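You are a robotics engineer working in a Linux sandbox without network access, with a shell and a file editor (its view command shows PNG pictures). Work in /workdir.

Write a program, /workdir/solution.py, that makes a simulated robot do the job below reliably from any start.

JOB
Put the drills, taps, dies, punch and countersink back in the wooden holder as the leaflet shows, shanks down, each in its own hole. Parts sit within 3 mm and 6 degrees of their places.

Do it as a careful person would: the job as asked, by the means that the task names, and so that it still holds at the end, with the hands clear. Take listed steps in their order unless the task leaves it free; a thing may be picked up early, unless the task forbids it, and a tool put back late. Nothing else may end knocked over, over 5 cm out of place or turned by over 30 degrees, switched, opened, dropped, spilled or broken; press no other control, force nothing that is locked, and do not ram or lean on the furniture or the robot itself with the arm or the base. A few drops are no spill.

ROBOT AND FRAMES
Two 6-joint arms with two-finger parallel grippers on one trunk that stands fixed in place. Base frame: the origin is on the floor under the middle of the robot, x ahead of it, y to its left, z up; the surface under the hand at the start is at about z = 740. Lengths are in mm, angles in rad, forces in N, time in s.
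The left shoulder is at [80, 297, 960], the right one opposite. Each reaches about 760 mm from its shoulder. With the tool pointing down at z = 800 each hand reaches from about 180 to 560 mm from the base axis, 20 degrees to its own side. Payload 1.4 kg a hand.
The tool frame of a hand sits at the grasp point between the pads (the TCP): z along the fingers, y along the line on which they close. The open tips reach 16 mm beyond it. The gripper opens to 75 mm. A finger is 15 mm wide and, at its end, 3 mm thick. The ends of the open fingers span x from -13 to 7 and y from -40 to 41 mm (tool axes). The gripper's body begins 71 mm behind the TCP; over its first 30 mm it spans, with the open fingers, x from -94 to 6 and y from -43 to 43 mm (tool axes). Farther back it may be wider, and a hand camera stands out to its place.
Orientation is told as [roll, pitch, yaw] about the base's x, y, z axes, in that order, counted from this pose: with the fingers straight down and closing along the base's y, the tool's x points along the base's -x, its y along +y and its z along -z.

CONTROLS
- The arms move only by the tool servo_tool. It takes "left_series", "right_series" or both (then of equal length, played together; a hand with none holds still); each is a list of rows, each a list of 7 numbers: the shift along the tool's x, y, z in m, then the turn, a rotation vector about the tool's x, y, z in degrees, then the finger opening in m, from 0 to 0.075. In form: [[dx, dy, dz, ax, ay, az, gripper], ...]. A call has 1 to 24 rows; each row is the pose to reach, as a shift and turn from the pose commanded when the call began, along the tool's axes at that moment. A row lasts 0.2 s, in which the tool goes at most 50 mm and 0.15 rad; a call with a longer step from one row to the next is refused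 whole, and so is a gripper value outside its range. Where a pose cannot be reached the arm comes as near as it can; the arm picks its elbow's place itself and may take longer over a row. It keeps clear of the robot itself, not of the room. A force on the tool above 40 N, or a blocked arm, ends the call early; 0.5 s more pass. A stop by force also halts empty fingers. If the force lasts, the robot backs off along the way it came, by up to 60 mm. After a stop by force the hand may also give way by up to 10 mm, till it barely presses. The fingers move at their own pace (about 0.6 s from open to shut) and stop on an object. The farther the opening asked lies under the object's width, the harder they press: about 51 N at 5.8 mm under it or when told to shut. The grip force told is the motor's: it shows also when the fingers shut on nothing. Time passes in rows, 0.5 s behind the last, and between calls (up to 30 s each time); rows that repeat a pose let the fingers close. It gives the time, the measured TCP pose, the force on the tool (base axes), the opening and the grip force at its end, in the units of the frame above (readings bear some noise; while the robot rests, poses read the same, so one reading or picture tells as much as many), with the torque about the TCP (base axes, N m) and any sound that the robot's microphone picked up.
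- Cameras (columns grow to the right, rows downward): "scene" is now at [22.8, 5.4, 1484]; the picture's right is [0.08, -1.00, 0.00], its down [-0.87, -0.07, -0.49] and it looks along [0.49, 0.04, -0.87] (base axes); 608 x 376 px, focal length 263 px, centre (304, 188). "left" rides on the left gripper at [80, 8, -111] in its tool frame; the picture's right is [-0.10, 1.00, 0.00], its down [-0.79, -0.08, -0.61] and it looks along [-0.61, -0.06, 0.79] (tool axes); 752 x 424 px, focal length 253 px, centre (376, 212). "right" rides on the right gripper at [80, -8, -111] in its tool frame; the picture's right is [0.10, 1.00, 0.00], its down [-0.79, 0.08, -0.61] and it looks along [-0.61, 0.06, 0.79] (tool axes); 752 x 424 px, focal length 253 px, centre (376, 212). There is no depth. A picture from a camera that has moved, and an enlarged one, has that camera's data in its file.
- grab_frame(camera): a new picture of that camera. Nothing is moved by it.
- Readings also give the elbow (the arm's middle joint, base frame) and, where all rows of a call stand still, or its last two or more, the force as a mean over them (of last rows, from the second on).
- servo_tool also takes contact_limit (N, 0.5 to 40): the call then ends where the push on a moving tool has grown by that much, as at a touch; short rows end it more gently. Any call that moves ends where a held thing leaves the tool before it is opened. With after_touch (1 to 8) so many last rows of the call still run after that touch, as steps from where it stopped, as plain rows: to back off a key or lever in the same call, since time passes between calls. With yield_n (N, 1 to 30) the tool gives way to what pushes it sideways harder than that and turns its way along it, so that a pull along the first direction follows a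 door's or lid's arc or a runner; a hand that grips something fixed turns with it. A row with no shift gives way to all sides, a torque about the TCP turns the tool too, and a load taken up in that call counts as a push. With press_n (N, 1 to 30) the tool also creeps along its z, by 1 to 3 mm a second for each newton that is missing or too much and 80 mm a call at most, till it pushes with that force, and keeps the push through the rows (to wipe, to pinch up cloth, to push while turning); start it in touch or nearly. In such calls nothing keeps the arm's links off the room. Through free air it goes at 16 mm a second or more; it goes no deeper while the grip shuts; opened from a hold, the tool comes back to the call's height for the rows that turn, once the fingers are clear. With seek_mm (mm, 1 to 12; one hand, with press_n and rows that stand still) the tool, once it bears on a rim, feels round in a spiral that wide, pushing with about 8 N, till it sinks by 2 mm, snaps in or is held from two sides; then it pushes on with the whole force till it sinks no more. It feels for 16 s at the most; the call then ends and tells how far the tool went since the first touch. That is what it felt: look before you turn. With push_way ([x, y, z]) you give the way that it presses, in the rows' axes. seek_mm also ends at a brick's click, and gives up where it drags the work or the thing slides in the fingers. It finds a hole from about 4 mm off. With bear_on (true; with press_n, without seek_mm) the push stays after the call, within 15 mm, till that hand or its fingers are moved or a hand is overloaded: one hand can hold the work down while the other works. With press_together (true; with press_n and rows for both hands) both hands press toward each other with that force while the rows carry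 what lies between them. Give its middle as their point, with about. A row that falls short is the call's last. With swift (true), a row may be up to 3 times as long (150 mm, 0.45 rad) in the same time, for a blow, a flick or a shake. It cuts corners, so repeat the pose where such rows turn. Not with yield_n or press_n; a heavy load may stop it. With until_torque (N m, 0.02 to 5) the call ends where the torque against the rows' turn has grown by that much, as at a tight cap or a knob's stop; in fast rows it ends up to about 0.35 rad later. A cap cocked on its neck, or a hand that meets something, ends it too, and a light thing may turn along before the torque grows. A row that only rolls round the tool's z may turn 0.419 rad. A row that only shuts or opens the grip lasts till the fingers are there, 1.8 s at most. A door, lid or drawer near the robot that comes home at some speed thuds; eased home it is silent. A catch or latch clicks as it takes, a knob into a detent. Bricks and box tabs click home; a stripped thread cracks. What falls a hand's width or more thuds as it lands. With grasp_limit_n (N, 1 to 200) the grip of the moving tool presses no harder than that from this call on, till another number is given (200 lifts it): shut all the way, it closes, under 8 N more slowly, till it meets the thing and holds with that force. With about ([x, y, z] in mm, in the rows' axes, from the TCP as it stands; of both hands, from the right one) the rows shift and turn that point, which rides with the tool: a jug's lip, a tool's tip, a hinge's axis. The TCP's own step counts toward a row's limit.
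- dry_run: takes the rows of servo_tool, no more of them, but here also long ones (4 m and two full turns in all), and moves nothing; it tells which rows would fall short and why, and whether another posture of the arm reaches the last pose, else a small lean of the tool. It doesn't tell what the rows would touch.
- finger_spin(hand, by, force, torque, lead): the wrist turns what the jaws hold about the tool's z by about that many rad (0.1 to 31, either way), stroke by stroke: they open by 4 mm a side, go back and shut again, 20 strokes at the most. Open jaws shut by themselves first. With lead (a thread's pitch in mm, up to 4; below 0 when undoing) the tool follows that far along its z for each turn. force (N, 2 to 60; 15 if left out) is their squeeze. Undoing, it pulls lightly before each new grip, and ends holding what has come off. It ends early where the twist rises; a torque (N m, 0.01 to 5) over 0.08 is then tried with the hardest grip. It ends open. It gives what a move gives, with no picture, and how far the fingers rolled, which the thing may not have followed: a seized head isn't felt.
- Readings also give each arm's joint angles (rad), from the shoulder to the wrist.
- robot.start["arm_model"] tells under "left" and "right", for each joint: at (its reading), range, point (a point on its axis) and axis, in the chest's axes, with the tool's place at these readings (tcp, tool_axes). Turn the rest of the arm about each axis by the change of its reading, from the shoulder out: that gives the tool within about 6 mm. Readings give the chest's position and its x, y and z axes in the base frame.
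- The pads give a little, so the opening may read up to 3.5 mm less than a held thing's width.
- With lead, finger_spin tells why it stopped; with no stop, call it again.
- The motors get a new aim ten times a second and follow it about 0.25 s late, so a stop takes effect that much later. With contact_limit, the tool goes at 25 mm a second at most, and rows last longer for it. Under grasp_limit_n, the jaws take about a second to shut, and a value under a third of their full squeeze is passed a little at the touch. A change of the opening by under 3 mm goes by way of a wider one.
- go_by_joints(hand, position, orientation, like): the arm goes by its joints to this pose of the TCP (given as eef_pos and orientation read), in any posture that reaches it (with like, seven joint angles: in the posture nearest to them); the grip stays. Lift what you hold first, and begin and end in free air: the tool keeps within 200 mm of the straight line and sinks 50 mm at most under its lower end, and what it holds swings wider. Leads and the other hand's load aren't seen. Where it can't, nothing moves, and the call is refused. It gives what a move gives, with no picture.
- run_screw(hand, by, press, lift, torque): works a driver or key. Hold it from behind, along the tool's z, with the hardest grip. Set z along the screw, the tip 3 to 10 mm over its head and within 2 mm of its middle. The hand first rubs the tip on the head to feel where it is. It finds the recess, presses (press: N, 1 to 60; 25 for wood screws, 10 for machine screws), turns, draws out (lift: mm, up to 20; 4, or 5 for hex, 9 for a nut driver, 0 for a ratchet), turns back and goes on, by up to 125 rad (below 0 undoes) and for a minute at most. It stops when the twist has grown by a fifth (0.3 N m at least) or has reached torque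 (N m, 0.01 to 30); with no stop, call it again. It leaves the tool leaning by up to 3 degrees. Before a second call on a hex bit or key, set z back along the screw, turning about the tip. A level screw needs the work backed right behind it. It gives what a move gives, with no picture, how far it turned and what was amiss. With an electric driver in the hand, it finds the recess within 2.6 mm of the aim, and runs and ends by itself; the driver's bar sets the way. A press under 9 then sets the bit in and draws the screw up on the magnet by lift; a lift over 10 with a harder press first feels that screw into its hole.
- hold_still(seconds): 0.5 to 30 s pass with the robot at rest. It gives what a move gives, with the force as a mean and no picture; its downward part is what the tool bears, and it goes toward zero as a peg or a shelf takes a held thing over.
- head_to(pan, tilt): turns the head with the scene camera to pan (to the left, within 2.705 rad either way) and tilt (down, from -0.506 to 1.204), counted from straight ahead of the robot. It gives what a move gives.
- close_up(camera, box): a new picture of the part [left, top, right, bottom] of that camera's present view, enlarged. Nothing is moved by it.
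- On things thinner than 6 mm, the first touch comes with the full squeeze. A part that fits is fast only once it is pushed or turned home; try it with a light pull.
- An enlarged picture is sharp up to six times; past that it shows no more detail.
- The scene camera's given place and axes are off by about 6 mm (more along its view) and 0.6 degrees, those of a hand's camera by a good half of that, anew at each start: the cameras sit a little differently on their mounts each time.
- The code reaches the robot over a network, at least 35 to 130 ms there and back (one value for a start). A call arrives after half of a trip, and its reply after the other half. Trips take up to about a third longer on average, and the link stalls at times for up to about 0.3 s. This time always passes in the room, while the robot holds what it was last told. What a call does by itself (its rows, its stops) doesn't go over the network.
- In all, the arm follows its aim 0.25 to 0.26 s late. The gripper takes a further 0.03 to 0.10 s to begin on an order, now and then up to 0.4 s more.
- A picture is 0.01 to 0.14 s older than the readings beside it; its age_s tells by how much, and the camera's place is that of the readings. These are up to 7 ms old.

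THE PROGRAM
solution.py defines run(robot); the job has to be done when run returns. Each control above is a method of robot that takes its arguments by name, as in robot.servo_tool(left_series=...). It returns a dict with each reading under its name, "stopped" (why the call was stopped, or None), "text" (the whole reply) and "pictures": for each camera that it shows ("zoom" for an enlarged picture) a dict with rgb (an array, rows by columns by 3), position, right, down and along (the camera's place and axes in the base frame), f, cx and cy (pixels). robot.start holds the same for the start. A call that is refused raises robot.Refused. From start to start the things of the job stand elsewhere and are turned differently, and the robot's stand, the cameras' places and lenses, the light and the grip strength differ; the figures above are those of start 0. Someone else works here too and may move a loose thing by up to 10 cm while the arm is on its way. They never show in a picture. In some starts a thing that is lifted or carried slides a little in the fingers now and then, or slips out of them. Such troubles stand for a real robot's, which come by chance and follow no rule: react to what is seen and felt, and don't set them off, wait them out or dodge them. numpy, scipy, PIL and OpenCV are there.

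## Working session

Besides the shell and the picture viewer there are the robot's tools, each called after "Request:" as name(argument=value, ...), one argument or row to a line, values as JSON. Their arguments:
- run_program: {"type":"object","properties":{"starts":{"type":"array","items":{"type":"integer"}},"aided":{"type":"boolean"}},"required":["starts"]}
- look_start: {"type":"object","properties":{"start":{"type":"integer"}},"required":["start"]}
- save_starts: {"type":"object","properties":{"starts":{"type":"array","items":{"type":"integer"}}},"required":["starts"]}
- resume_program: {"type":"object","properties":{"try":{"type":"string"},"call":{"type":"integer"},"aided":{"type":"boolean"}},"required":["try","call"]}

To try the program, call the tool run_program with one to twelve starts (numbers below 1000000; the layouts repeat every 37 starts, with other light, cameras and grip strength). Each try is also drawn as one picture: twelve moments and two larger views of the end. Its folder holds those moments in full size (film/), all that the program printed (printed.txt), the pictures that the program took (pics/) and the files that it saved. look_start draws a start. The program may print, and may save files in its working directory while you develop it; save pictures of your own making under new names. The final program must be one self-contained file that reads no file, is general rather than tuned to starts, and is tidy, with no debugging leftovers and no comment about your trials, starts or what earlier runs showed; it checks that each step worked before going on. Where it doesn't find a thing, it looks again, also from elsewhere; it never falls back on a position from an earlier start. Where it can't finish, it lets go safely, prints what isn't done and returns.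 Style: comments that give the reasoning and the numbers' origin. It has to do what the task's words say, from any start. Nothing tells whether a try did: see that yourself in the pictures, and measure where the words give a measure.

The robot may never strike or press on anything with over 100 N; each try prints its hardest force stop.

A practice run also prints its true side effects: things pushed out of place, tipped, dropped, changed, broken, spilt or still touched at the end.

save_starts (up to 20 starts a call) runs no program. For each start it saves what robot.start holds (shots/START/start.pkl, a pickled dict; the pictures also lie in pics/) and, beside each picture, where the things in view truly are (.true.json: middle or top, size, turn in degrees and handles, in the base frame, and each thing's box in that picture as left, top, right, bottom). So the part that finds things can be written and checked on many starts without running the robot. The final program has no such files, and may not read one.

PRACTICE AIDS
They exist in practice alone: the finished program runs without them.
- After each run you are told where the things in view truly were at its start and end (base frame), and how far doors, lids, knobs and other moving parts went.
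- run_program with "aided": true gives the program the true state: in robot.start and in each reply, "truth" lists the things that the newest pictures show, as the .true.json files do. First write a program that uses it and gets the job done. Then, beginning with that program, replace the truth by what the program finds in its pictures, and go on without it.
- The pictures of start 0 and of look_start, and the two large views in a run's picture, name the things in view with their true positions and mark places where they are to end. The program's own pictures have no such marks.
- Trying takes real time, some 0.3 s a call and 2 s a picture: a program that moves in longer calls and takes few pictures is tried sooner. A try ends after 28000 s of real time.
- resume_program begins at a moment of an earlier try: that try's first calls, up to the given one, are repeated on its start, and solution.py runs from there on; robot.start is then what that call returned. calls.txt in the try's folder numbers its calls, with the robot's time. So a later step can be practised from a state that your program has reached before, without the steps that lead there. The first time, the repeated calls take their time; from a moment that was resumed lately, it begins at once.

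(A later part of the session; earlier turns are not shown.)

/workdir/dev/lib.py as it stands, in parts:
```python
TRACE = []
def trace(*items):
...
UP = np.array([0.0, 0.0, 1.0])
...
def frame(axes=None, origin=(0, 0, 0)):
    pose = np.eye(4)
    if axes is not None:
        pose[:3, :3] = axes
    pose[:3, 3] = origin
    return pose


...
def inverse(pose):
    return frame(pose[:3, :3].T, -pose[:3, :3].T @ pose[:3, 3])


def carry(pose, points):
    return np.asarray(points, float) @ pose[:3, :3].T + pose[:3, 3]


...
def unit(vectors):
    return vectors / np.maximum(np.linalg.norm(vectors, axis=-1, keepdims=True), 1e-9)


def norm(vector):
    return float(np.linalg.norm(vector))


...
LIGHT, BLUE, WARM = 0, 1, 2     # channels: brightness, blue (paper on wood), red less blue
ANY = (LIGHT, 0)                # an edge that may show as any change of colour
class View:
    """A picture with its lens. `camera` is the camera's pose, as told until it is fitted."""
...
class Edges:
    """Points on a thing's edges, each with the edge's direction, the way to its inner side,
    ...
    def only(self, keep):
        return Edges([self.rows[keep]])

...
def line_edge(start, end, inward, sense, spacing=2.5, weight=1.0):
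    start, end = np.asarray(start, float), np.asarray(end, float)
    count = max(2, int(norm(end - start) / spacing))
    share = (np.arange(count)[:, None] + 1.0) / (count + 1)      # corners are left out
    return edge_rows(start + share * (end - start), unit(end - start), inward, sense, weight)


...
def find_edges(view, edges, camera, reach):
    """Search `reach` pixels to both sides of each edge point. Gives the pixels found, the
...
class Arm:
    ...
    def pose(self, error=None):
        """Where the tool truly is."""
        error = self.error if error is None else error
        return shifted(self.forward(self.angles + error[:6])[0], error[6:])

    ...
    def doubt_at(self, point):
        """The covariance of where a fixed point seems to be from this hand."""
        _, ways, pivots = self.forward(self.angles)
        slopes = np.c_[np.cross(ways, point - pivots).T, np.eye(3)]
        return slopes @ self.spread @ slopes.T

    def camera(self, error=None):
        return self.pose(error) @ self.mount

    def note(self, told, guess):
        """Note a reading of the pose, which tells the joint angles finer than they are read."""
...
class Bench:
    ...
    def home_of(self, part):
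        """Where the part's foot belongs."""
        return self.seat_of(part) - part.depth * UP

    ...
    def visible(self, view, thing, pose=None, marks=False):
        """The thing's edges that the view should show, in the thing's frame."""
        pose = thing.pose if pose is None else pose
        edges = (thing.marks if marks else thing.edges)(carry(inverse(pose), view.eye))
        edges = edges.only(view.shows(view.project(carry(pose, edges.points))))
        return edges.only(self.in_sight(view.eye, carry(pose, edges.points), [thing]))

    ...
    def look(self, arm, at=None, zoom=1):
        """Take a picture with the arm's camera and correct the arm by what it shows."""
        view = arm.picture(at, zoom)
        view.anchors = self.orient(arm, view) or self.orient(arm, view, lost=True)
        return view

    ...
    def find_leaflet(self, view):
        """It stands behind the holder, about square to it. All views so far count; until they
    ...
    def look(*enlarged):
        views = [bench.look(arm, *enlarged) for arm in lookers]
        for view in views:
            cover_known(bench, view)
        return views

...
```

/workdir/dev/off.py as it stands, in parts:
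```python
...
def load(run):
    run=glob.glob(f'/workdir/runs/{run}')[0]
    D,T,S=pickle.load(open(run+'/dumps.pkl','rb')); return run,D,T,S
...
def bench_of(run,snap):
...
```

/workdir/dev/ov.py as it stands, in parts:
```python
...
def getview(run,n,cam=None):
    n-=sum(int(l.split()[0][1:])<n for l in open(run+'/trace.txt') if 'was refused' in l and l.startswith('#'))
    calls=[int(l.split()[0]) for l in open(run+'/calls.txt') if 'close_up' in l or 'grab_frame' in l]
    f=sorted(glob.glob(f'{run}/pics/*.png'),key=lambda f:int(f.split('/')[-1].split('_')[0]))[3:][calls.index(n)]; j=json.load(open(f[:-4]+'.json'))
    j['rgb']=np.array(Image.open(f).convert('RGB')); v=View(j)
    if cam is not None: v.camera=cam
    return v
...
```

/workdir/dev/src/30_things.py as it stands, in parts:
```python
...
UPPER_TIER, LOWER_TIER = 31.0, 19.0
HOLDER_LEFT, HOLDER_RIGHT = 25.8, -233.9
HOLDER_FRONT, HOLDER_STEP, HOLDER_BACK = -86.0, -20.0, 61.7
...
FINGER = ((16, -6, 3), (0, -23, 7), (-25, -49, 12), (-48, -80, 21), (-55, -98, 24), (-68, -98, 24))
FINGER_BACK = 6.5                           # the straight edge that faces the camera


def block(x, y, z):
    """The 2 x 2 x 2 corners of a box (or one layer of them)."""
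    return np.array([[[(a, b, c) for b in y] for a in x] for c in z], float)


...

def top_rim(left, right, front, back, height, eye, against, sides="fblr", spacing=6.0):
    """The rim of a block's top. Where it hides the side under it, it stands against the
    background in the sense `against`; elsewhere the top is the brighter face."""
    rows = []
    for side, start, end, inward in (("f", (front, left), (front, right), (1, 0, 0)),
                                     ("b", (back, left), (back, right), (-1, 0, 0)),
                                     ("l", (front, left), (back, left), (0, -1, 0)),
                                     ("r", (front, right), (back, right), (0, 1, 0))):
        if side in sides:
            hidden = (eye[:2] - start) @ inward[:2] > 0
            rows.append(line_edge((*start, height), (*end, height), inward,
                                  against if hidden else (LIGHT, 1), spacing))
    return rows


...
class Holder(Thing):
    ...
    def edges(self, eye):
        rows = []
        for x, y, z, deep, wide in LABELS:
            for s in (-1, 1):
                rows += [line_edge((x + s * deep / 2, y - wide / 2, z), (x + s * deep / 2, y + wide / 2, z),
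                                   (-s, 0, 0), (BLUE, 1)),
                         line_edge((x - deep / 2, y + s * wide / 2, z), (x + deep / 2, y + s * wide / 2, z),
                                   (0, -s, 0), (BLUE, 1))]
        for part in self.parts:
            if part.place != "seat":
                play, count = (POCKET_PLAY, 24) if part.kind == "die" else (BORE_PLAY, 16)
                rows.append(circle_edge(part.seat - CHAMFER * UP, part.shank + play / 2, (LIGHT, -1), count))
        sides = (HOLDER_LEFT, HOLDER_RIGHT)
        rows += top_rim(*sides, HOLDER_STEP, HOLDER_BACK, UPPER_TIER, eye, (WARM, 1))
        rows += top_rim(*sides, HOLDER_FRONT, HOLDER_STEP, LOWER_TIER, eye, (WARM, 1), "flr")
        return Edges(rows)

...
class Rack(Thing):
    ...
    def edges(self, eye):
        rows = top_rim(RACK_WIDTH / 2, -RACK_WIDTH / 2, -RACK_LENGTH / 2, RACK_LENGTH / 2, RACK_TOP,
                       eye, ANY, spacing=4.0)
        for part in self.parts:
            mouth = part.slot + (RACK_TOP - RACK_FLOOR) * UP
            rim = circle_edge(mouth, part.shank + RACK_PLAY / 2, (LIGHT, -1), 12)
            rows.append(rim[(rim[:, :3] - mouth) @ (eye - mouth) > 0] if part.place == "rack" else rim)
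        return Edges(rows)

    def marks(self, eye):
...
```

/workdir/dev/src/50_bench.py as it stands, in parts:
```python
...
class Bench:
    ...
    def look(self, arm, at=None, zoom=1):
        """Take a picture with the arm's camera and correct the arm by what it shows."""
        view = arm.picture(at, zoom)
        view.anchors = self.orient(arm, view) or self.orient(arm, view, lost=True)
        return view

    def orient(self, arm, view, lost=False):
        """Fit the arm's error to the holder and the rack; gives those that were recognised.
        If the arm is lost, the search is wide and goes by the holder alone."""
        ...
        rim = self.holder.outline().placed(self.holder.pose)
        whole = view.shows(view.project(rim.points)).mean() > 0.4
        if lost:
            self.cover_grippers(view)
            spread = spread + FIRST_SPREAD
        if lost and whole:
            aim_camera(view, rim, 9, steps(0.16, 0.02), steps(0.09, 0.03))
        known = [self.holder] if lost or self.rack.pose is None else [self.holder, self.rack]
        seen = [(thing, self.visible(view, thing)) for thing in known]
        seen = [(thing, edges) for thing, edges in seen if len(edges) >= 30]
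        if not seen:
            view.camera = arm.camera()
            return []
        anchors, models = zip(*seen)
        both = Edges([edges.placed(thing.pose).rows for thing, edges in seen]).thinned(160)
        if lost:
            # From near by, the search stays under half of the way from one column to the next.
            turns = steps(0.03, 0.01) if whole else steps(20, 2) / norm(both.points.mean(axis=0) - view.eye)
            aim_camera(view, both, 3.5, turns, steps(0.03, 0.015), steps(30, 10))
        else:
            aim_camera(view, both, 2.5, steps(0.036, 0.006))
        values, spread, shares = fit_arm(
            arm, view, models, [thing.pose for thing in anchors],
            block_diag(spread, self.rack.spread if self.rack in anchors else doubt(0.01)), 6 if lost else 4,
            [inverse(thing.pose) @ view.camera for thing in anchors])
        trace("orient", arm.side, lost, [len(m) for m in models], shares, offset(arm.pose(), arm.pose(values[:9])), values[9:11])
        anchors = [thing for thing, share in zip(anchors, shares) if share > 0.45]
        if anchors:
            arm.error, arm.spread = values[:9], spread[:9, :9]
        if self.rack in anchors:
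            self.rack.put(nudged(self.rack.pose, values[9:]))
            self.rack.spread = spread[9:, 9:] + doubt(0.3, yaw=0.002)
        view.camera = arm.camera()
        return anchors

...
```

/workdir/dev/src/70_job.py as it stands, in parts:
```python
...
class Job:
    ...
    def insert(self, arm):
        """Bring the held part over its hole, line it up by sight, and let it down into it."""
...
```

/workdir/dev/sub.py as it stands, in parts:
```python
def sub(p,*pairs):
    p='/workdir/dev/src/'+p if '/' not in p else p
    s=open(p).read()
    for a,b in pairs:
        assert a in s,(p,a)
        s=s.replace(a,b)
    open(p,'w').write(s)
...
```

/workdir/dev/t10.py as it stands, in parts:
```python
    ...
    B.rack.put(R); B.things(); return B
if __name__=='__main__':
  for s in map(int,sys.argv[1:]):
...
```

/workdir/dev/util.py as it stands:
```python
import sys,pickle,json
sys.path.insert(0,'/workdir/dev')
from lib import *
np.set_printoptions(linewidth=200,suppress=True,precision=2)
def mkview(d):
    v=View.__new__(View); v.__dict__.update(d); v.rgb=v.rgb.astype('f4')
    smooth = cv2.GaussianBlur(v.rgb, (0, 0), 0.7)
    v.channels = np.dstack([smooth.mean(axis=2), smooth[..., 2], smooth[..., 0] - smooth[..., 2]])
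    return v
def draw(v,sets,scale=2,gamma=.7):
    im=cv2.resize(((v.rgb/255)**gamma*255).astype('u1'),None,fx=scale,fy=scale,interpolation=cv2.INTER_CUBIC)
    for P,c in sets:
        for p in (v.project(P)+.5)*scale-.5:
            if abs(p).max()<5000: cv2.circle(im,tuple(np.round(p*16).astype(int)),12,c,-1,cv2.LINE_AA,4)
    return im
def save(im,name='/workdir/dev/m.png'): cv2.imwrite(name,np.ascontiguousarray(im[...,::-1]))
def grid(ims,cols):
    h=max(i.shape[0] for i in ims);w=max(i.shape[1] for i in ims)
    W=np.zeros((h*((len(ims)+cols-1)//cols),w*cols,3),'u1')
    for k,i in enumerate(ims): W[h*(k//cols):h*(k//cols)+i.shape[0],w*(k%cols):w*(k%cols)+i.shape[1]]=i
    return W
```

View /workdir/dev/m.png

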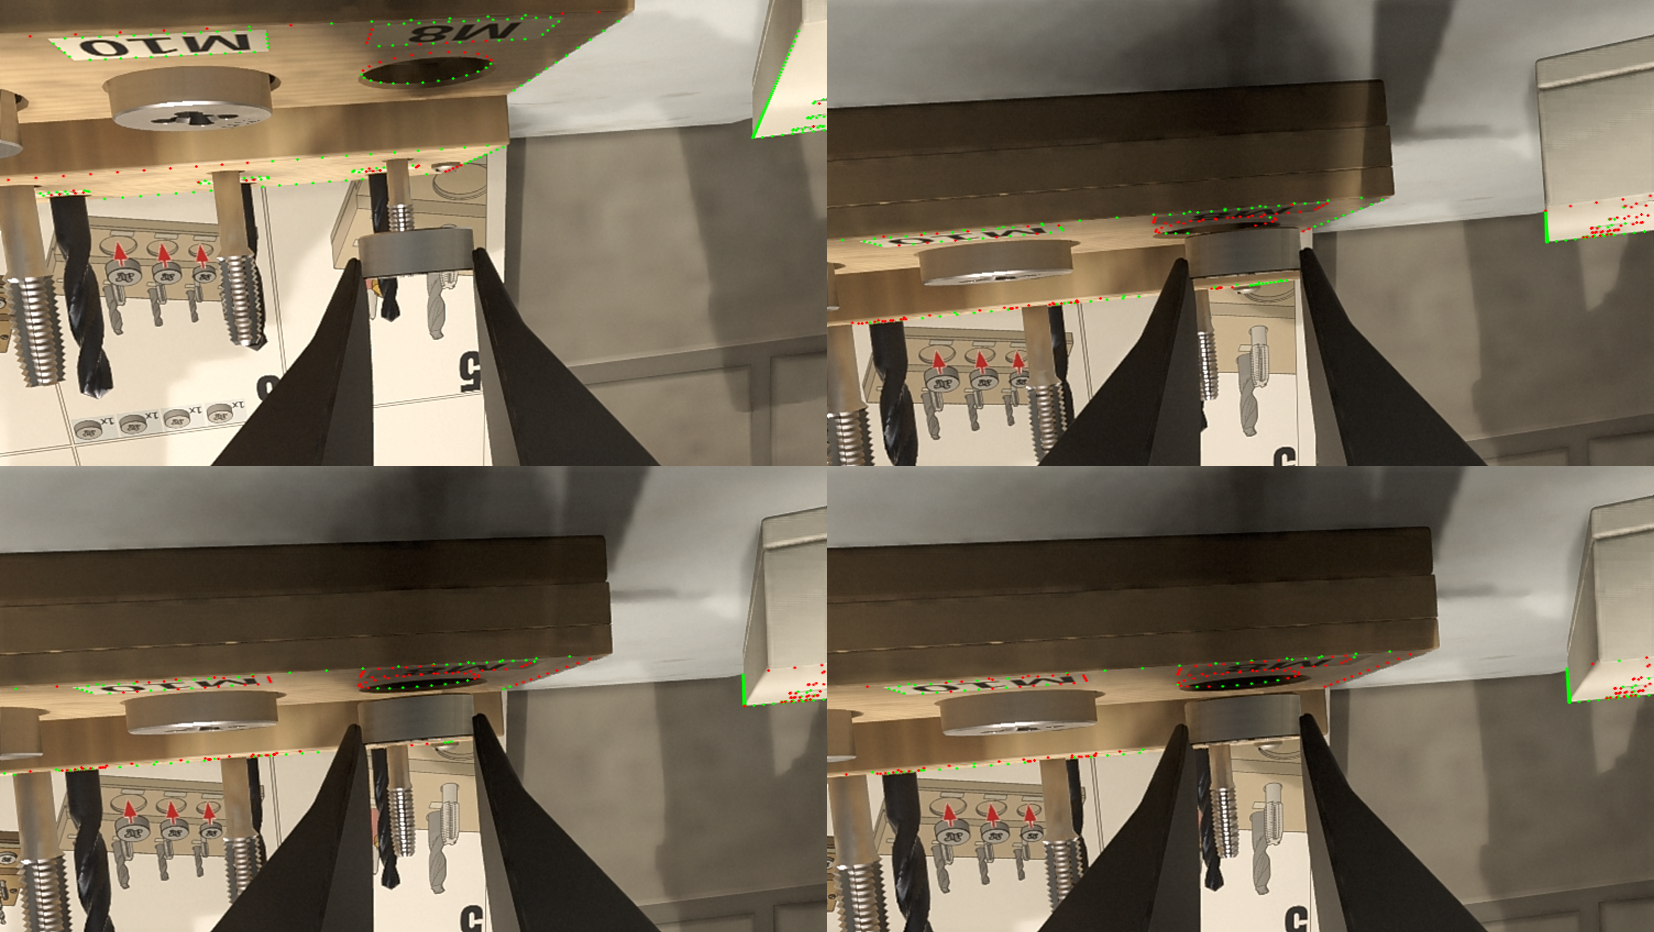

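```bash
cd /workdir/runs; python3 - <<'E'
import glob,re,numpy as np
first=[];later=[];hs=[];rs=[]
for f in sorted(glob.glob('02[2-7]_start*/trace.txt')):
    for l in open(f):
        m=re.match(r'#(\d+) orient (\w+) (\w+) \[(.*?)\] \[(.*?)\] \[(.*?)\]',l)
        if not m: continue
        n=int(m[1]); sh=list(map(float,m[5].split())); d=np.array(m[6].split(),float)
        if m[3]=='True':
            (first if n<12 else later).append((f[:11],n,int(m[4]),sh[0],round(np.linalg.norm(d[:3]))))
        elif f>'025':
            if len(sh)==2: hs.append(sh[0]); rs.append(sh[1])
print('first',sorted(round(x[3],2) for x in first))
print('later>0.45',[x for x in later if x[3]>0.45]); print(len(later))
print(np.percentile(hs,[1,2,5,10,25,50]),np.percentile(rs,[1,2,5,10,25,50]))
E
```

```text
first [0.29, 0.3, 0.31, 0.65, 0.78, 0.78, 0.79, 0.79, 0.8, 0.81, 0.83, 0.85, 0.85, 0.85, 0.86, 0.87, 0.88, 0.88, 0.88, 0.9, 0.9, 0.91, 0.92, 0.92, 0.92, 0.93, 0.93, 0.93, 0.93, 0.93, 0.94, 0.94, 0.94, 0.95, 0.95, 0.95, 0.95, 0.95, 0.95, 0.95, 0.96, 0.96, 0.96, 0.96, 0.96, 0.96, 0.97, 0.97, 0.97, 0.97, 0.97, 0.99]
later>0.45 [('025_start10', 25, 166, 0.83, 16), ('025_start10', 121, 53, 0.85, 1), ('025_start10', 141, 127, 0.58, 31), ('025_start10', 161, 619, 0.96, 32), ('025_start10', 321, 60, 0.9, 2), ('025_start10', 413, 126, 0.81, 7), ('025_start10', 419, 157, 0.84, 0), ('026_start49', 48, 232, 0.81, 10), ('026_start64', 60, 183, 0.95, 1), ('026_start64', 210, 132, 0.91, 0), ('027_start69', 57, 247, 0.88, 17), ('027_start69', 208, 186, 0.49, 11), ('027_start69', 240, 182, 0.52, 13), ('027_start72', 74, 391, 0.88, 18), ('027_start72', 76, 281, 0.84, 13), ('027_start76', 384, 101, 0.83, 0), ('027_start76', 390, 91, 0.89, 1), ('027_start76', 544, 129, 0.47, 25), ('027_start76', 615, 332, 0.6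, 33)]
56
[0.4088 0.5076 0.65   0.73   0.8    0.86  ] [0.22   0.3376 0.56   0.74   0.88   0.95  ]
```

```bash
cd /workdir/dev; cp -r src /tmp/src_ctx7a; cat > t42.py <<'E'
# replay looks of one arm from the last dump before: t42.py RUN side gap n...   (overlay -> m.png)
from off import *
import lib
def replay(runname,side,gap,ns,show=True,jolt=None):
    run,D,T,S=load(runname+'*')
    d=[d for d in D if max(v[0] for v in d[2])<ns[0]][-1]
    B,J=bench_of(run,d[3]); arm=B.arms[side=='right']; ims=[]; out=[]
    if gap: arm.gap=gap
    if d[0]=='track' and not gap is None and arm.load and gap>2*arm.load.radius+2:
        p=arm.load; arm.load=arm.hold=None; p.place='seat'; p.pose=frame(None,B.home_of(p))
    for n in ns:
        v=getview(run,n)
        def pic(at=None,zoom=1):
            arm.note(v.camera@inverse(arm.told_mount),arm.angles)
            if jolt is not None: arm.error=arm.error+np.r_[jolt.normal(size=6)*0.002,0,0,0]
            v.camera=arm.camera(); return v
        arm.picture=pic; lib.TRACE.clear()
        B.look(arm); del arm.picture
        out.append((arm.pose()[:3,3],v.anchors))
        if not show: continue
        print(n,*lib.TRACE,'tcp',carry(inverse(B.holder.pose),arm.pose()[:3,3]).round(1),'sd',np.sqrt(np.diag(arm.doubt_at(arm.pose()[:3,3]))).round(1),sep=' ')
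        sets=[]
        for th in (B.holder,B.rack):
            e=B.visible(v,th)
            if not len(e): continue
            reach=1.7+v.f/1000
            f,nr,off,w=find_edges(v,e,inverse(th.pose)@v.camera,reach)
            ok=(w>0.3)&(abs(off)<0.6*reach); P=carry(th.pose,e.points)
            sets+=[(P[ok],(0,255,0)),(P[~ok],(255,0,0))]
        ims.append(draw(v,sets,1.0,.8))
    if show: save(grid(ims[-4:],2))
    return out
if __name__=='__main__': replay(sys.argv[1],sys.argv[2],float(sys.argv[3]) or None,list(map(int,sys.argv[4:])))
E
cat src/05_trace.py; python3 t42.py 027_start69 left 25 201 204 205 208 236 237 240
```

```text
TRACE = []


def trace(*items):
    import numpy

    def show(item):
        if isinstance(item, (list, tuple)):
            return "[" + " ".join(show(i) for i in item) + "]"
        if isinstance(item, numpy.ndarray):
            return show(item.tolist())
        return f"{item:.2f}".rstrip("0").rstrip(".") if isinstance(item, (float, numpy.floating)) else str(item)
    TRACE.append(" ".join(show(i) for i in items))


201 orient left False [141] [0.92] [-0.27 -0.09 -2.06 0 0 0] [-0 0] tcp [ 35.7   1.6 103.4] sd [0.2 0.1 0.2]
204 orient left False [566 70] [0.79 0.68] [-0.99 -3.13 -1.4 -0.01 -0.01 -0.01] [-0 0.41] tcp [-100.6  144.2  131.1] sd [0.6 0.4 0.4]
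205 orient left False [166 67] [0.68 0.67] [0.06 -0.04 0.07 0 0 0] [-0.12 0.22] tcp [-100.6  144.1  131.2] sd [0.4 0.3 0.3]
208 orient left False [186 149] [0.4 0.39] [0.58 0.7 1.91 0 -0 0.01] [-0.04 0.74] orient left True [186] [0.5] [-2.04 8.88 2.37 -0 0.01 -0.02] [0 -0] tcp [-105.1  154.2   66. ] sd [3.7 2.9 0.9]
236 orient left False [583 93] [0.74 0.14] [2.02 -3.57 -0.34 0 -0 0.01] [0.01 -0.03] tcp [-104.6  151.2  126.5] sd [1.  0.8 0.6]
237 orient left False [174 88] [0.62 0.65] [0.47 -2.28 -0.5 0 -0 0] [-0.06 1] tcp [-104.2  148.3  126.1] sd [0.5 0.3 0.3]
240 orient left False [180 157] [0.46 0.72] [0.23 -0.64 0.89 0 0 -0] [-0.1 0.23] tcp [-100.7  146.    56.2] sd [0.4 0.4 0.1]
```

View /workdir/dev/m.png

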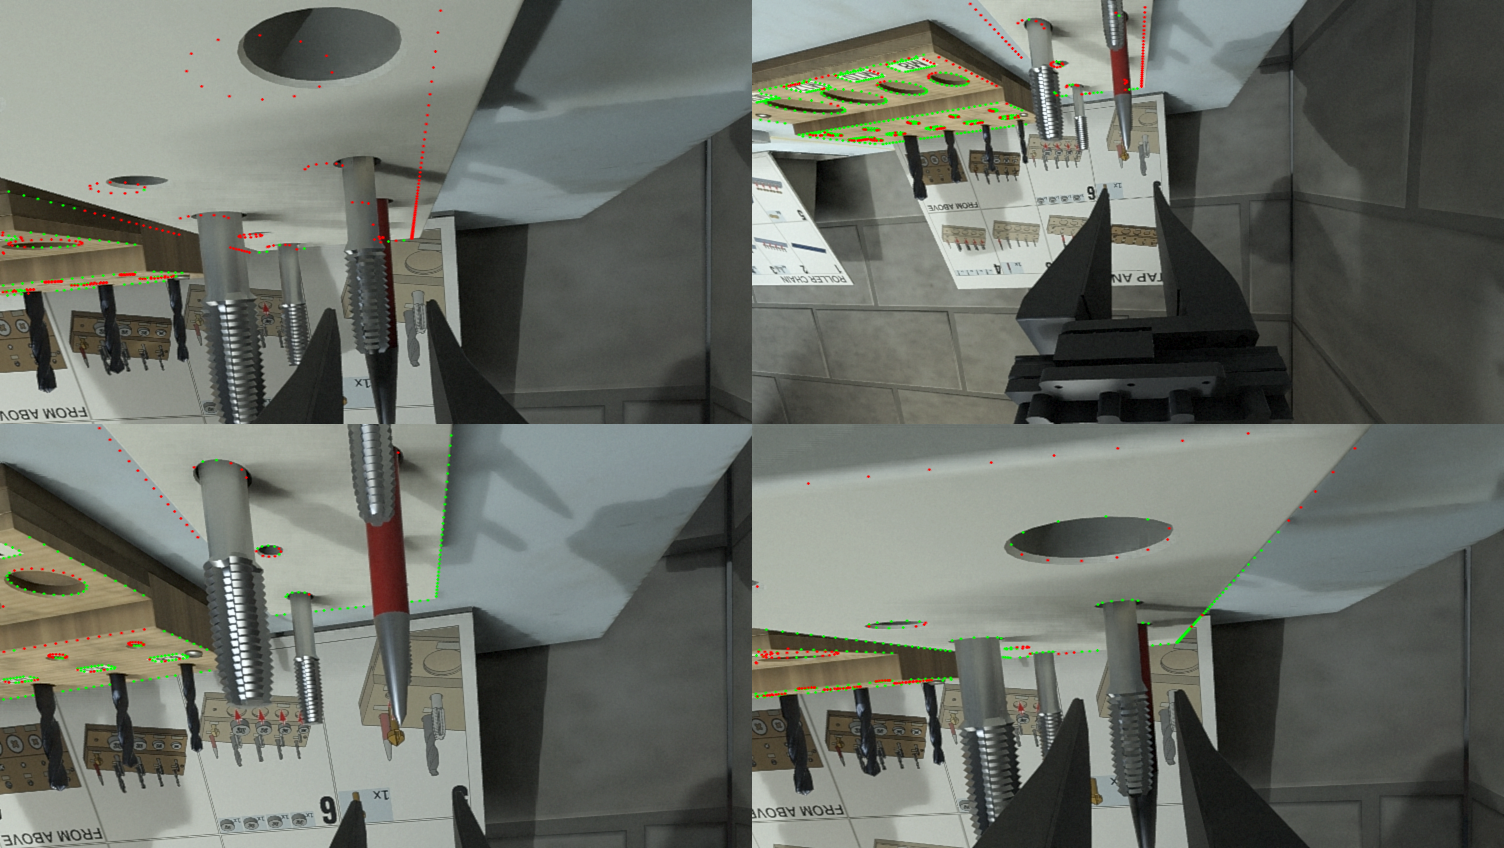

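```bash
cd /workdir/dev; cat sub.py; cat > /tmp/e1.py <<'E'
import sys; sys.path.insert(0,'/workdir/dev')
from sub import *
sub('30_things.py',
('''def top_rim(left, right, front, back, height, eye, against, sides="fblr", spacing=6.0):
    """The rim of a block's top. Where it hides the side under it, it stands against the
    background in the sense `against`; elsewhere the top is the brighter face."""
''','''def top_rim(left, right, front, back, height, eye, against, sides="fblr", spacing=6.0):
    """The rim of a block's top. Where it hides the side under it, it stands against the
    background in the sense `against`; elsewhere the top is the brighter face."""
'''),
('''            rows.append(line_edge((*start, height), (*end, height), inward,
                                  against if hidden else (LIGHT, 1), spacing))
    return rows
''','''            rim = line_edge((*start, height), (*end, height), inward, against if hidden else ANY, spacing)
            if not hidden:
                rim[elevation(rim, eye) > EDGE_ON, 9:11] = LIGHT, 1
            rows.append(rim[elevation(rim, eye) > EDGE_ON / 4] if hidden else rim)
    return rows


def elevation(rows, eye):
    """The sine of the angle over the level from which the eye sees each of these edge points."""
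    return unit(eye - rows[:, :3])[:, 2]


def uprights(corners, eye):
    """The two upright edges of a block that stand against the background. They take the place
    of the marks on its top when those are seen edge on."""
    low, high = corners.min(axis=0), corners.max(axis=0)
    rows = []
    for x, y in product((0, 1), repeat=2):
        corner = np.array([(low, high)[x][0], (low, high)[y][1], 0])
        faces = (eye - corner)[:2] * [2 * x - 1, 2 * y - 1] > 0
        if faces[0] != faces[1]:
            inward = (0, 1 - 2 * y, 0) if faces[0] else (1 - 2 * x, 0, 0)
            edge = line_edge(corner + low[2] * UP, corner + high[2] * UP, inward, ANY, 1.5)
            rows.append(edge[elevation(edge, eye) < 3 * EDGE_ON])
    return rows
'''),
('''FINGER_BACK = 6.5                           # the straight edge that faces the camera
''','''FINGER_BACK = 6.5                           # the straight edge that faces the camera

EDGE_ON = 0.11      # seen under this angle (rad), the two sides of a label lie two pixels apart
'''),
('''        sides = (HOLDER_LEFT, HOLDER_RIGHT)
        rows += top_rim(*sides, HOLDER_STEP, HOLDER_BACK, UPPER_TIER, eye, (WARM, 1))
        rows += top_rim(*sides, HOLDER_FRONT, HOLDER_STEP, LOWER_TIER, eye, (WARM, 1), "flr")
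''','''        rows = [mark[elevation(mark, eye) > EDGE_ON] for mark in rows]
        sides = (HOLDER_LEFT, HOLDER_RIGHT)
        rows += top_rim(*sides, HOLDER_STEP, HOLDER_BACK, UPPER_TIER, eye, (WARM, 1))
        rows += top_rim(*sides, HOLDER_FRONT, HOLDER_STEP, LOWER_TIER, eye, (WARM, 1), "flr")
        for front, heights in ((HOLDER_FRONT, (0, LOWER_TIER)), (HOLDER_STEP, (LOWER_TIER, UPPER_TIER))):
            rows += uprights(block((front, HOLDER_BACK), sides, heights).reshape(-1, 3), eye)
'''),
('''            rows.append(rim[(rim[:, :3] - mouth) @ (eye - mouth) > 0] if part.place == "rack" else rim)
        return Edges(rows)
''','''            rim = rim[elevation(rim, eye) > EDGE_ON]
            rows.append(rim[(rim[:, :3] - mouth) @ (eye - mouth) > 0] if part.place == "rack" else rim)
        return Edges(rows + uprights(self.solids[0].corners, eye))
'''))
sub('50_bench.py',
('''        view.anchors = self.orient(arm, view) or self.orient(arm, view, lost=True)
        return view
''','''        view.anchors = self.orient(arm, view)
        if not view.anchors and self.orient(arm, view, lost=True):
            view.anchors = self.orient(arm, view)
        return view
'''),
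('''        seen = [(thing, self.visible(view, thing)) for thing in known]
        seen = [(thing, edges) for thing, edges in seen if len(edges) >= 30]
''','''        # What is within 70 mm of the lens shifts by more pixels than the search below spans.
        seen = [(thing, self.visible(view, thing)) for thing in known]
        seen = [(thing, edges.only(cdist(carry(thing.pose, edges.points), [view.eye])[:, 0] > 70))
                for thing, edges in seen]
        seen = [(thing, edges) for thing, edges in seen if len(edges) >= 30]
'''),
('''        anchors = [thing for thing, share in zip(anchors, shares) if share > 0.45]
        if anchors:
''','''        # A true fit meets 0.7 of the edges or more; a wide search finds false ones that meet 0.55.
        # The rack may have been moved, so it cannot vouch for a fit that fails on much of the holder.
        refuted = anchors[0] is self.holder and len(models[0]) > 100 and shares[0] < 0.3
        anchors = [thing for thing, share in zip(anchors, shares) if share > (0.64 if lost else 0.45) and not refuted]
        if anchors:
'''))
E
python3 /tmp/e1.py && ./build.sh dev/harness.py; python3 t42.py 027_start69 left 25 201 204 205 208 236 237 240;  python3 t42.py 027_start76 left 0 533 536 539 542 544 547
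```

```text
def sub(p,*pairs):
    p='/workdir/dev/src/'+p if '/' not in p else p
    s=open(p).read()
    for a,b in pairs:
        assert a in s,(p,a)
        s=s.replace(a,b)
    open(p,'w').write(s)
def between(p,a,b,new):
    p='/workdir/dev/src/'+p
    s=open(p).read(); i=s.index(a); j=s.index(b,i) if b else len(s)
    open(p,'w').write(s[:i]+new+s[j:])
201 orient left False [141] [0.92] [-0.27 -0.09 -2.06 0 0 0] [-0 0] tcp [ 35.7   1.6 103.4] sd [0.2 0.1 0.2]
204 orient left False [574 70] [0.77 0.68] [-0.99 -3.12 -1.4 -0.01 -0.01 -0.01] [-0.01 0.41] tcp [-100.5  144.2  131.1] sd [0.6 0.4 0.4]
205 orient left False [166 67] [0.69 0.67] [0.06 -0.04 0.07 0 0 0] [-0.12 0.23] tcp [-100.6  144.2  131.2] sd [0.4 0.3 0.3]
208 orient left False [81 126] [0.43 0.81] [-0.48 1.96 2.51 0 0 0] [-0.06 -0.11] tcp [-103.5  147.3   66.1] sd [0.5 0.4 0.1]
236 orient left False [587 80] [0.77 0.76] [0.7 -0.1 -0.45 -0 -0 0] [0.04 0.84] tcp [-104.6  147.8  126.3] sd [0.5 0.4 0.3]
237 orient left False [181 80] [0.62 0.91] [-0.41 0.6 0.34 0 0 0] [-0.19 0.4] tcp [-105.2  147.8  126.8] sd [0.4 0.3 0.2]
240 orient left False [33 102] [0.88 0.89] [-0.04 -0.06 -0.09 -0 0 -0] [-0.05 -0.03] tcp [-101.1  146.    56.2] sd [0.6 0.4 0.1]
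533 orient left False [87 69] [0.69 0.9] [-0.36 0.45 -0.13 -0 -0 0] [-0.05 0.01] tcp [-62.8   1.8  38.7] sd [0.2 0.6 0.1]
536 orient left False [136 78] [0.51 1] [-0.02 -0.23 0.39 0 -0 0] [-0.02 -0.02] tcp [-59.3  -6.   43.2] sd [0.2 0.5 0.1]
539 orient left False [89 72] [0.77 0.97] [-0.34 -0.08 -0.22 0 0 -0] [-0.06 0] tcp [-60.8  -4.8  40.1] sd [0.2 0.6 0.1]
542 orient left False [91 72] [0.66 0.96] [0.26 0.65 -0.13 0 -0 0] [-0.05 -0] tcp [-57.1  -3.1  40.3] sd [0.2 0.4 0.1]
544 orient left False [59 70] [0.68 0.98] [0.84 0.01 0.02 -0 -0 0] [-0.05 -0.03] tcp [-50.8  -5.   37. ] sd [0.2 0.4 0.1]
547 orient left False [174 74] [0.82 1] [-1.2 0.81 -0.53 0 0.01 0] [0 -0.24] tcp [-50.6  -6.5  67.2] sd [0.1 0.2 0.1]
```

View /workdir/dev/m.png

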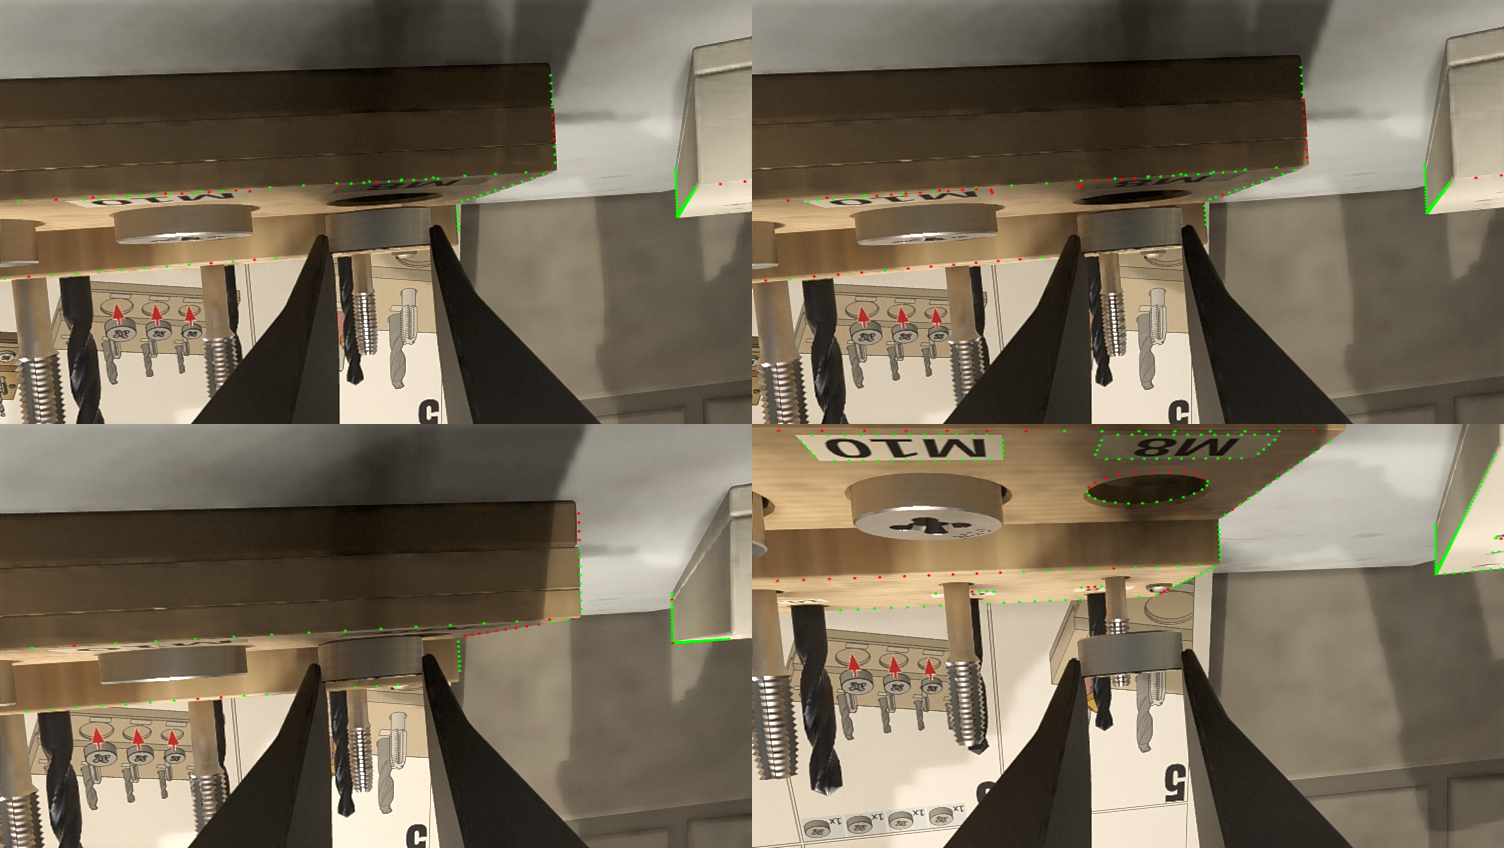

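```bash
cd /workdir/runs; grep -hE "grip M[0-9]+ die" 02[2-7]*/trace.txt | awk '{print $6}' | sort | uniq -c | tr '\n' ';'; echo; grep -hE "grip (punch|countersink|.* tap|.* drill) \[" 02[2-7]*/trace.txt | sed -E 's/.*grip (.*) \[(left|right) ([0-9]+) .*/\1 \3/' | awk '$NF>=50' | sort | uniq -c | tr '\n' ';'; cd ../dev; cat t13.py; cat > t43.py <<'E'
# leaflet votes from scene pictures and from all plain views
from off import *
for r in sorted(glob.glob('/workdir/runs/02[5-7]_start*')):
    run,D,T,S=load(r.split('/')[-1]); B,J=bench_of(run,S); est=carry(inverse(B.holder.pose),B.leaflet.pose[:3,3])
    n=next(int(l.split()[0]) for l in open(run+'/calls.txt') if 'grab_frame' in l)
    f=sorted(glob.glob(run+'/pics/*scene.png'))[-1]; j=json.load(open(f[:-4]+'.json'))
    from PIL import Image
    j['rgb']=np.array(Image.open(f).convert('RGB')); v=View(j)
    import lib; lib.TRACE.clear(); B.leaflet.votes=0.0; B.find_leaflet(v)
    print(r[-12:],est.round(),lib.TRACE[-1])
E
python3 t43.py
```

```text
      4 ;     82 30;     14 40;      4 50;      1 55;      1 57;      4 None;     17 [left;     39 [right;
      1 #30 grip 14 mm drill [left 50];      8 10.2 mm drill 50;      1 10.2 mm drill 55;      1 10.2 mm drill 60;      6 14 mm drill 50;     24 14 mm drill 55;      2 8.5 mm drill 50;      1 M12 tap 50;      4 M16 tap 50;      2 countersink 50;      3 punch 50;     10 punch 60;# kinematic dry test of the job logic (no vision, perfect arms); t13.py [-d] LAYOUTS  (-d: random drops)
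from t10 import *
import traceback,random
class V0: anchors=[]
def fake(s):
    B=world(s); J=Job(B.robot); J.bench=B; J.planner=Planner(B); J.stats=dict(moves=0,solo=0,way=0,minapart=999)
    if 'leaflet' not in truth(s): B.leaflet.pose=B.holder.pose@frame(None,(100,-100,0))
    for a in B.arms:
        def move(*targets,opening=None,a=a,**k):
            J.stats['moves']+=1
            if opening is not None and not a.load: a.opening=a.gap=opening
            for p in poses_along([a.pose(),*targets],20):
                a.angles,room=a.angles_for(p,a.angles)
                if room<0: raise RuntimeError('unreachable')
                J.stats['minapart']=min(J.stats['minapart'],round(J.planner.apart(a,a.angles)))
            if k.get('touching') and targets[-1][2,3]<800: a.angles=a.angles_for(shifted(targets[-1],1.5*UP),a.angles)[0]
            return True
        def grip(opening,a=a,**k):
            a.opening=opening; a.gap=opening or 2*J.cur.radius-1
        a.move,a.grip=move,grip
        a.move(frame(hand_axes(0,5),(290,230*np.sign(a.base[1]),970)),opening=60)
    J.stats['minapart']=999
    B.look=lambda *a,**k:V0; J.sight=lambda *a:None
    def gauge(arm,lookers): J.stats['solo']+=len(lookers)<2
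    J.gauge=gauge; J.track=lambda a,l:(a.pose()@a.hold)[:3,3]
    def check(p,l): p.place='seat'
    J.check=check; J.review=lambda:True; J.search=lambda *a:None
    _pick=J.pick
    def pick(p,*a): J.cur=p; return _pick(p,*a)
    J.pick=pick
    mw=J.planner.make_way
    def make_way(*a): J.stats['way']+=1; return mw(*a)
    J.planner.make_way=make_way
    return J
if __name__=='__main__':
  for s in map(int,sys.argv[1:]):
    J=fake(s); t=time.time(); lib.TRACE.clear(); J.find_holder=lambda:True
    try: J.work()
    except Exception as e: print(traceback.format_exc()[-700:])
    print(s,*[f'{k} {v}' for k,v in J.stats.items()],round(time.time()-t),'left',[p.name for p in J.bench.parts if p.place not in('seat',None)],[l for l in lib.TRACE if 'SETB' in l or 'staging' in l][:5],flush=True)
/025_start10 [123. -76.   0.] leaflet 0.84 [123 -76 0]
s/025_start9 [ 111. -172.    0.] leaflet 0.75 [115 -168 0]
/026_start39 [ 111. -144.    0.] leaflet 0.82 [111 -144 0]
/026_start49 [ 83. -24.   0.] leaflet 0.65 [95 -40 0]
/026_start52 [ 123. -112.    0.] leaflet 0.89 [127 -112 0]
/026_start64 [ 123. -180.    0.] leaflet 0.84 [119 -176 0]
/027_start53 [ 111. -136.    0.] leaflet 0.8 [115 -140 0]
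/027_start58 [  62. -100.    0.] leaflet 0.76 [75 -48 0]
/027_start62 [111. -32.   0.] leaflet 0.85 [111 -32 0]
/027_start69 [ 99. -52.   0.] leaflet 0.79 [103 -48 0]
/027_start72 [ 123. -128.    0.] leaflet 0.55 [127 -128 0]
/027_start76 [ 111. -144.    0.] leaflet 0.82 [115 -132 0]
```

```bash
cd /workdir/dev; cat src/10_geometry.py | sed -n 1,146p
```

```text
from contextlib import suppress
from functools import lru_cache
from itertools import islice, product

import cv2
import numpy as np
from scipy.linalg import block_diag
from scipy.spatial import ConvexHull
from scipy.spatial.distance import cdist
from scipy.spatial.transform import Rotation

UP = np.array([0.0, 0.0, 1.0])
TOOL_DOWN = np.diag([-1.0, 1.0, -1.0])      # the tool's axes at orientation zero


# ---------------------------------------------------------------------------------------
# Poses (4 x 4 matrices, lengths in mm) and convex solids
# ---------------------------------------------------------------------------------------

def frame(axes=None, origin=(0, 0, 0)):
    pose = np.eye(4)
    if axes is not None:
        pose[:3, :3] = axes
    pose[:3, 3] = origin
    return pose


def turn(vector):
    return cv2.Rodrigues(np.asarray(vector, float))[0]


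def turn_vector(axes):
    return Rotation.from_matrix(axes).as_rotvec()


def inverse(pose):
    return frame(pose[:3, :3].T, -pose[:3, :3].T @ pose[:3, 3])


def carry(pose, points):
    return np.asarray(points, float) @ pose[:3, :3].T + pose[:3, 3]


def flat_frame(x, y, z, yaw=0.0):
    return frame(turn([0, 0, yaw]), (x, y, z))


def flat_frames(spots, yaws):
    """flat_frame() for rows of (x, y, z) and their yaws."""
    poses = np.tile(np.eye(4), (len(spots), 1, 1))
    poses[:, 0, 0] = poses[:, 1, 1] = np.cos(yaws)
    poses[:, 1, 0], poses[:, 0, 1] = np.sin(yaws), -np.sin(yaws)
    poses[:, :3, 3] = spots
    return poses


def facing(feet, axes, eye):
    """Poses of round things with these feet and axes, spun so that the eye lies toward their -x."""
    axes = np.broadcast_to(axes, feet.shape)
    across = unit(np.cross(axes, feet - eye))
    poses = np.tile(np.eye(4), (len(feet), 1, 1))
    poses[:, :3] = np.stack([np.cross(across, axes), across, axes, feet], axis=-1)
    return poses


def tilt(pose):
    """Degrees between the pose's z and the vertical."""
    return np.degrees(np.arccos(np.clip(pose[2, 2], -1, 1)))


def lies(pose):
    return bool(tilt(pose) > 45)


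def bearing(vectors):
    return np.arctan2(vectors[..., 1], vectors[..., 0])


def nudged(pose, step):
    """The pose shifted by step[:3] and turned about its origin by step[3:] (base axes)."""
    return frame(turn(step[3:]) @ pose[:3, :3], pose[:3, 3] + step[:3])


def offset(pose, target):
    """The step that nudged() needs to take pose to target."""
    return np.r_[target[:3, 3] - pose[:3, 3], turn_vector(target[:3, :3] @ pose[:3, :3].T)]


def shifted(pose, shift):
    return frame(pose[:3, :3], pose[:3, 3] + shift)


def hand_axes(heading, lean):
    """Tool axes with level jaws: the fingers lean by `lean` degrees from straight down
    toward `heading` (degrees from the base's x); the camera trails behind them."""
    return turn([0, 0, np.radians(heading)]) @ turn([0, -np.radians(lean), 0]) @ TOOL_DOWN


def unit(vectors):
    return vectors / np.maximum(np.linalg.norm(vectors, axis=-1, keepdims=True), 1e-9)


def norm(vector):
    return float(np.linalg.norm(vector))


def ring(count):
    """Level unit vectors all round."""
    angles = (np.arange(count) + 0.5) * 2 * np.pi / count
    return np.c_[np.cos(angles), np.sin(angles), np.zeros(count)]


def lattice(*axes):
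    """All combinations of the axes' values, as rows."""
    return np.stack(np.meshgrid(*axes, indexing="ij"), -1).reshape(-1, len(axes)).astype(float)


def steps(half, step):
    """Values from -half to half, zero among them."""
    count = int(half / step + 1e-6)
    return step * np.arange(-count, count + 1)


class Solid:
    """The convex hull of some corners, kept as its faces' planes."""

    def __init__(self, corners):
        self.corners = np.reshape(corners, (-1, 3))
        planes = np.unique(ConvexHull(self.corners).equations.round(4), axis=0)
        self.normals, self.levels = planes[:, :3], planes[:, 3]
        self.low, self.high = self.corners.min(axis=0), self.corners.max(axis=0)

    def clearance(self, points, enough):
        """The points' least distance from it (a little too small at its edges), up to `enough`."""
        near = points[np.all((points > self.low - enough) & (points < self.high + enough), axis=1)]
        return (near @ self.normals.T + self.levels).max(axis=1).min(initial=enough)

    def hides(self, eye, points, margin=1.0):
        """Whether the lines of sight to the points pass through it, widened by margin."""
        outside = self.normals @ eye + self.levels - margin
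        rate = (points - eye) @ self.normals.T
        crossing = -outside / np.where(np.abs(rate) < 1e-9, 1e-9, rate)
        enters = np.where(rate < 0, crossing, 0).max(axis=1)
        return enters < np.where(rate >= 0, crossing, 1).min(axis=1).clip(max=1)
```

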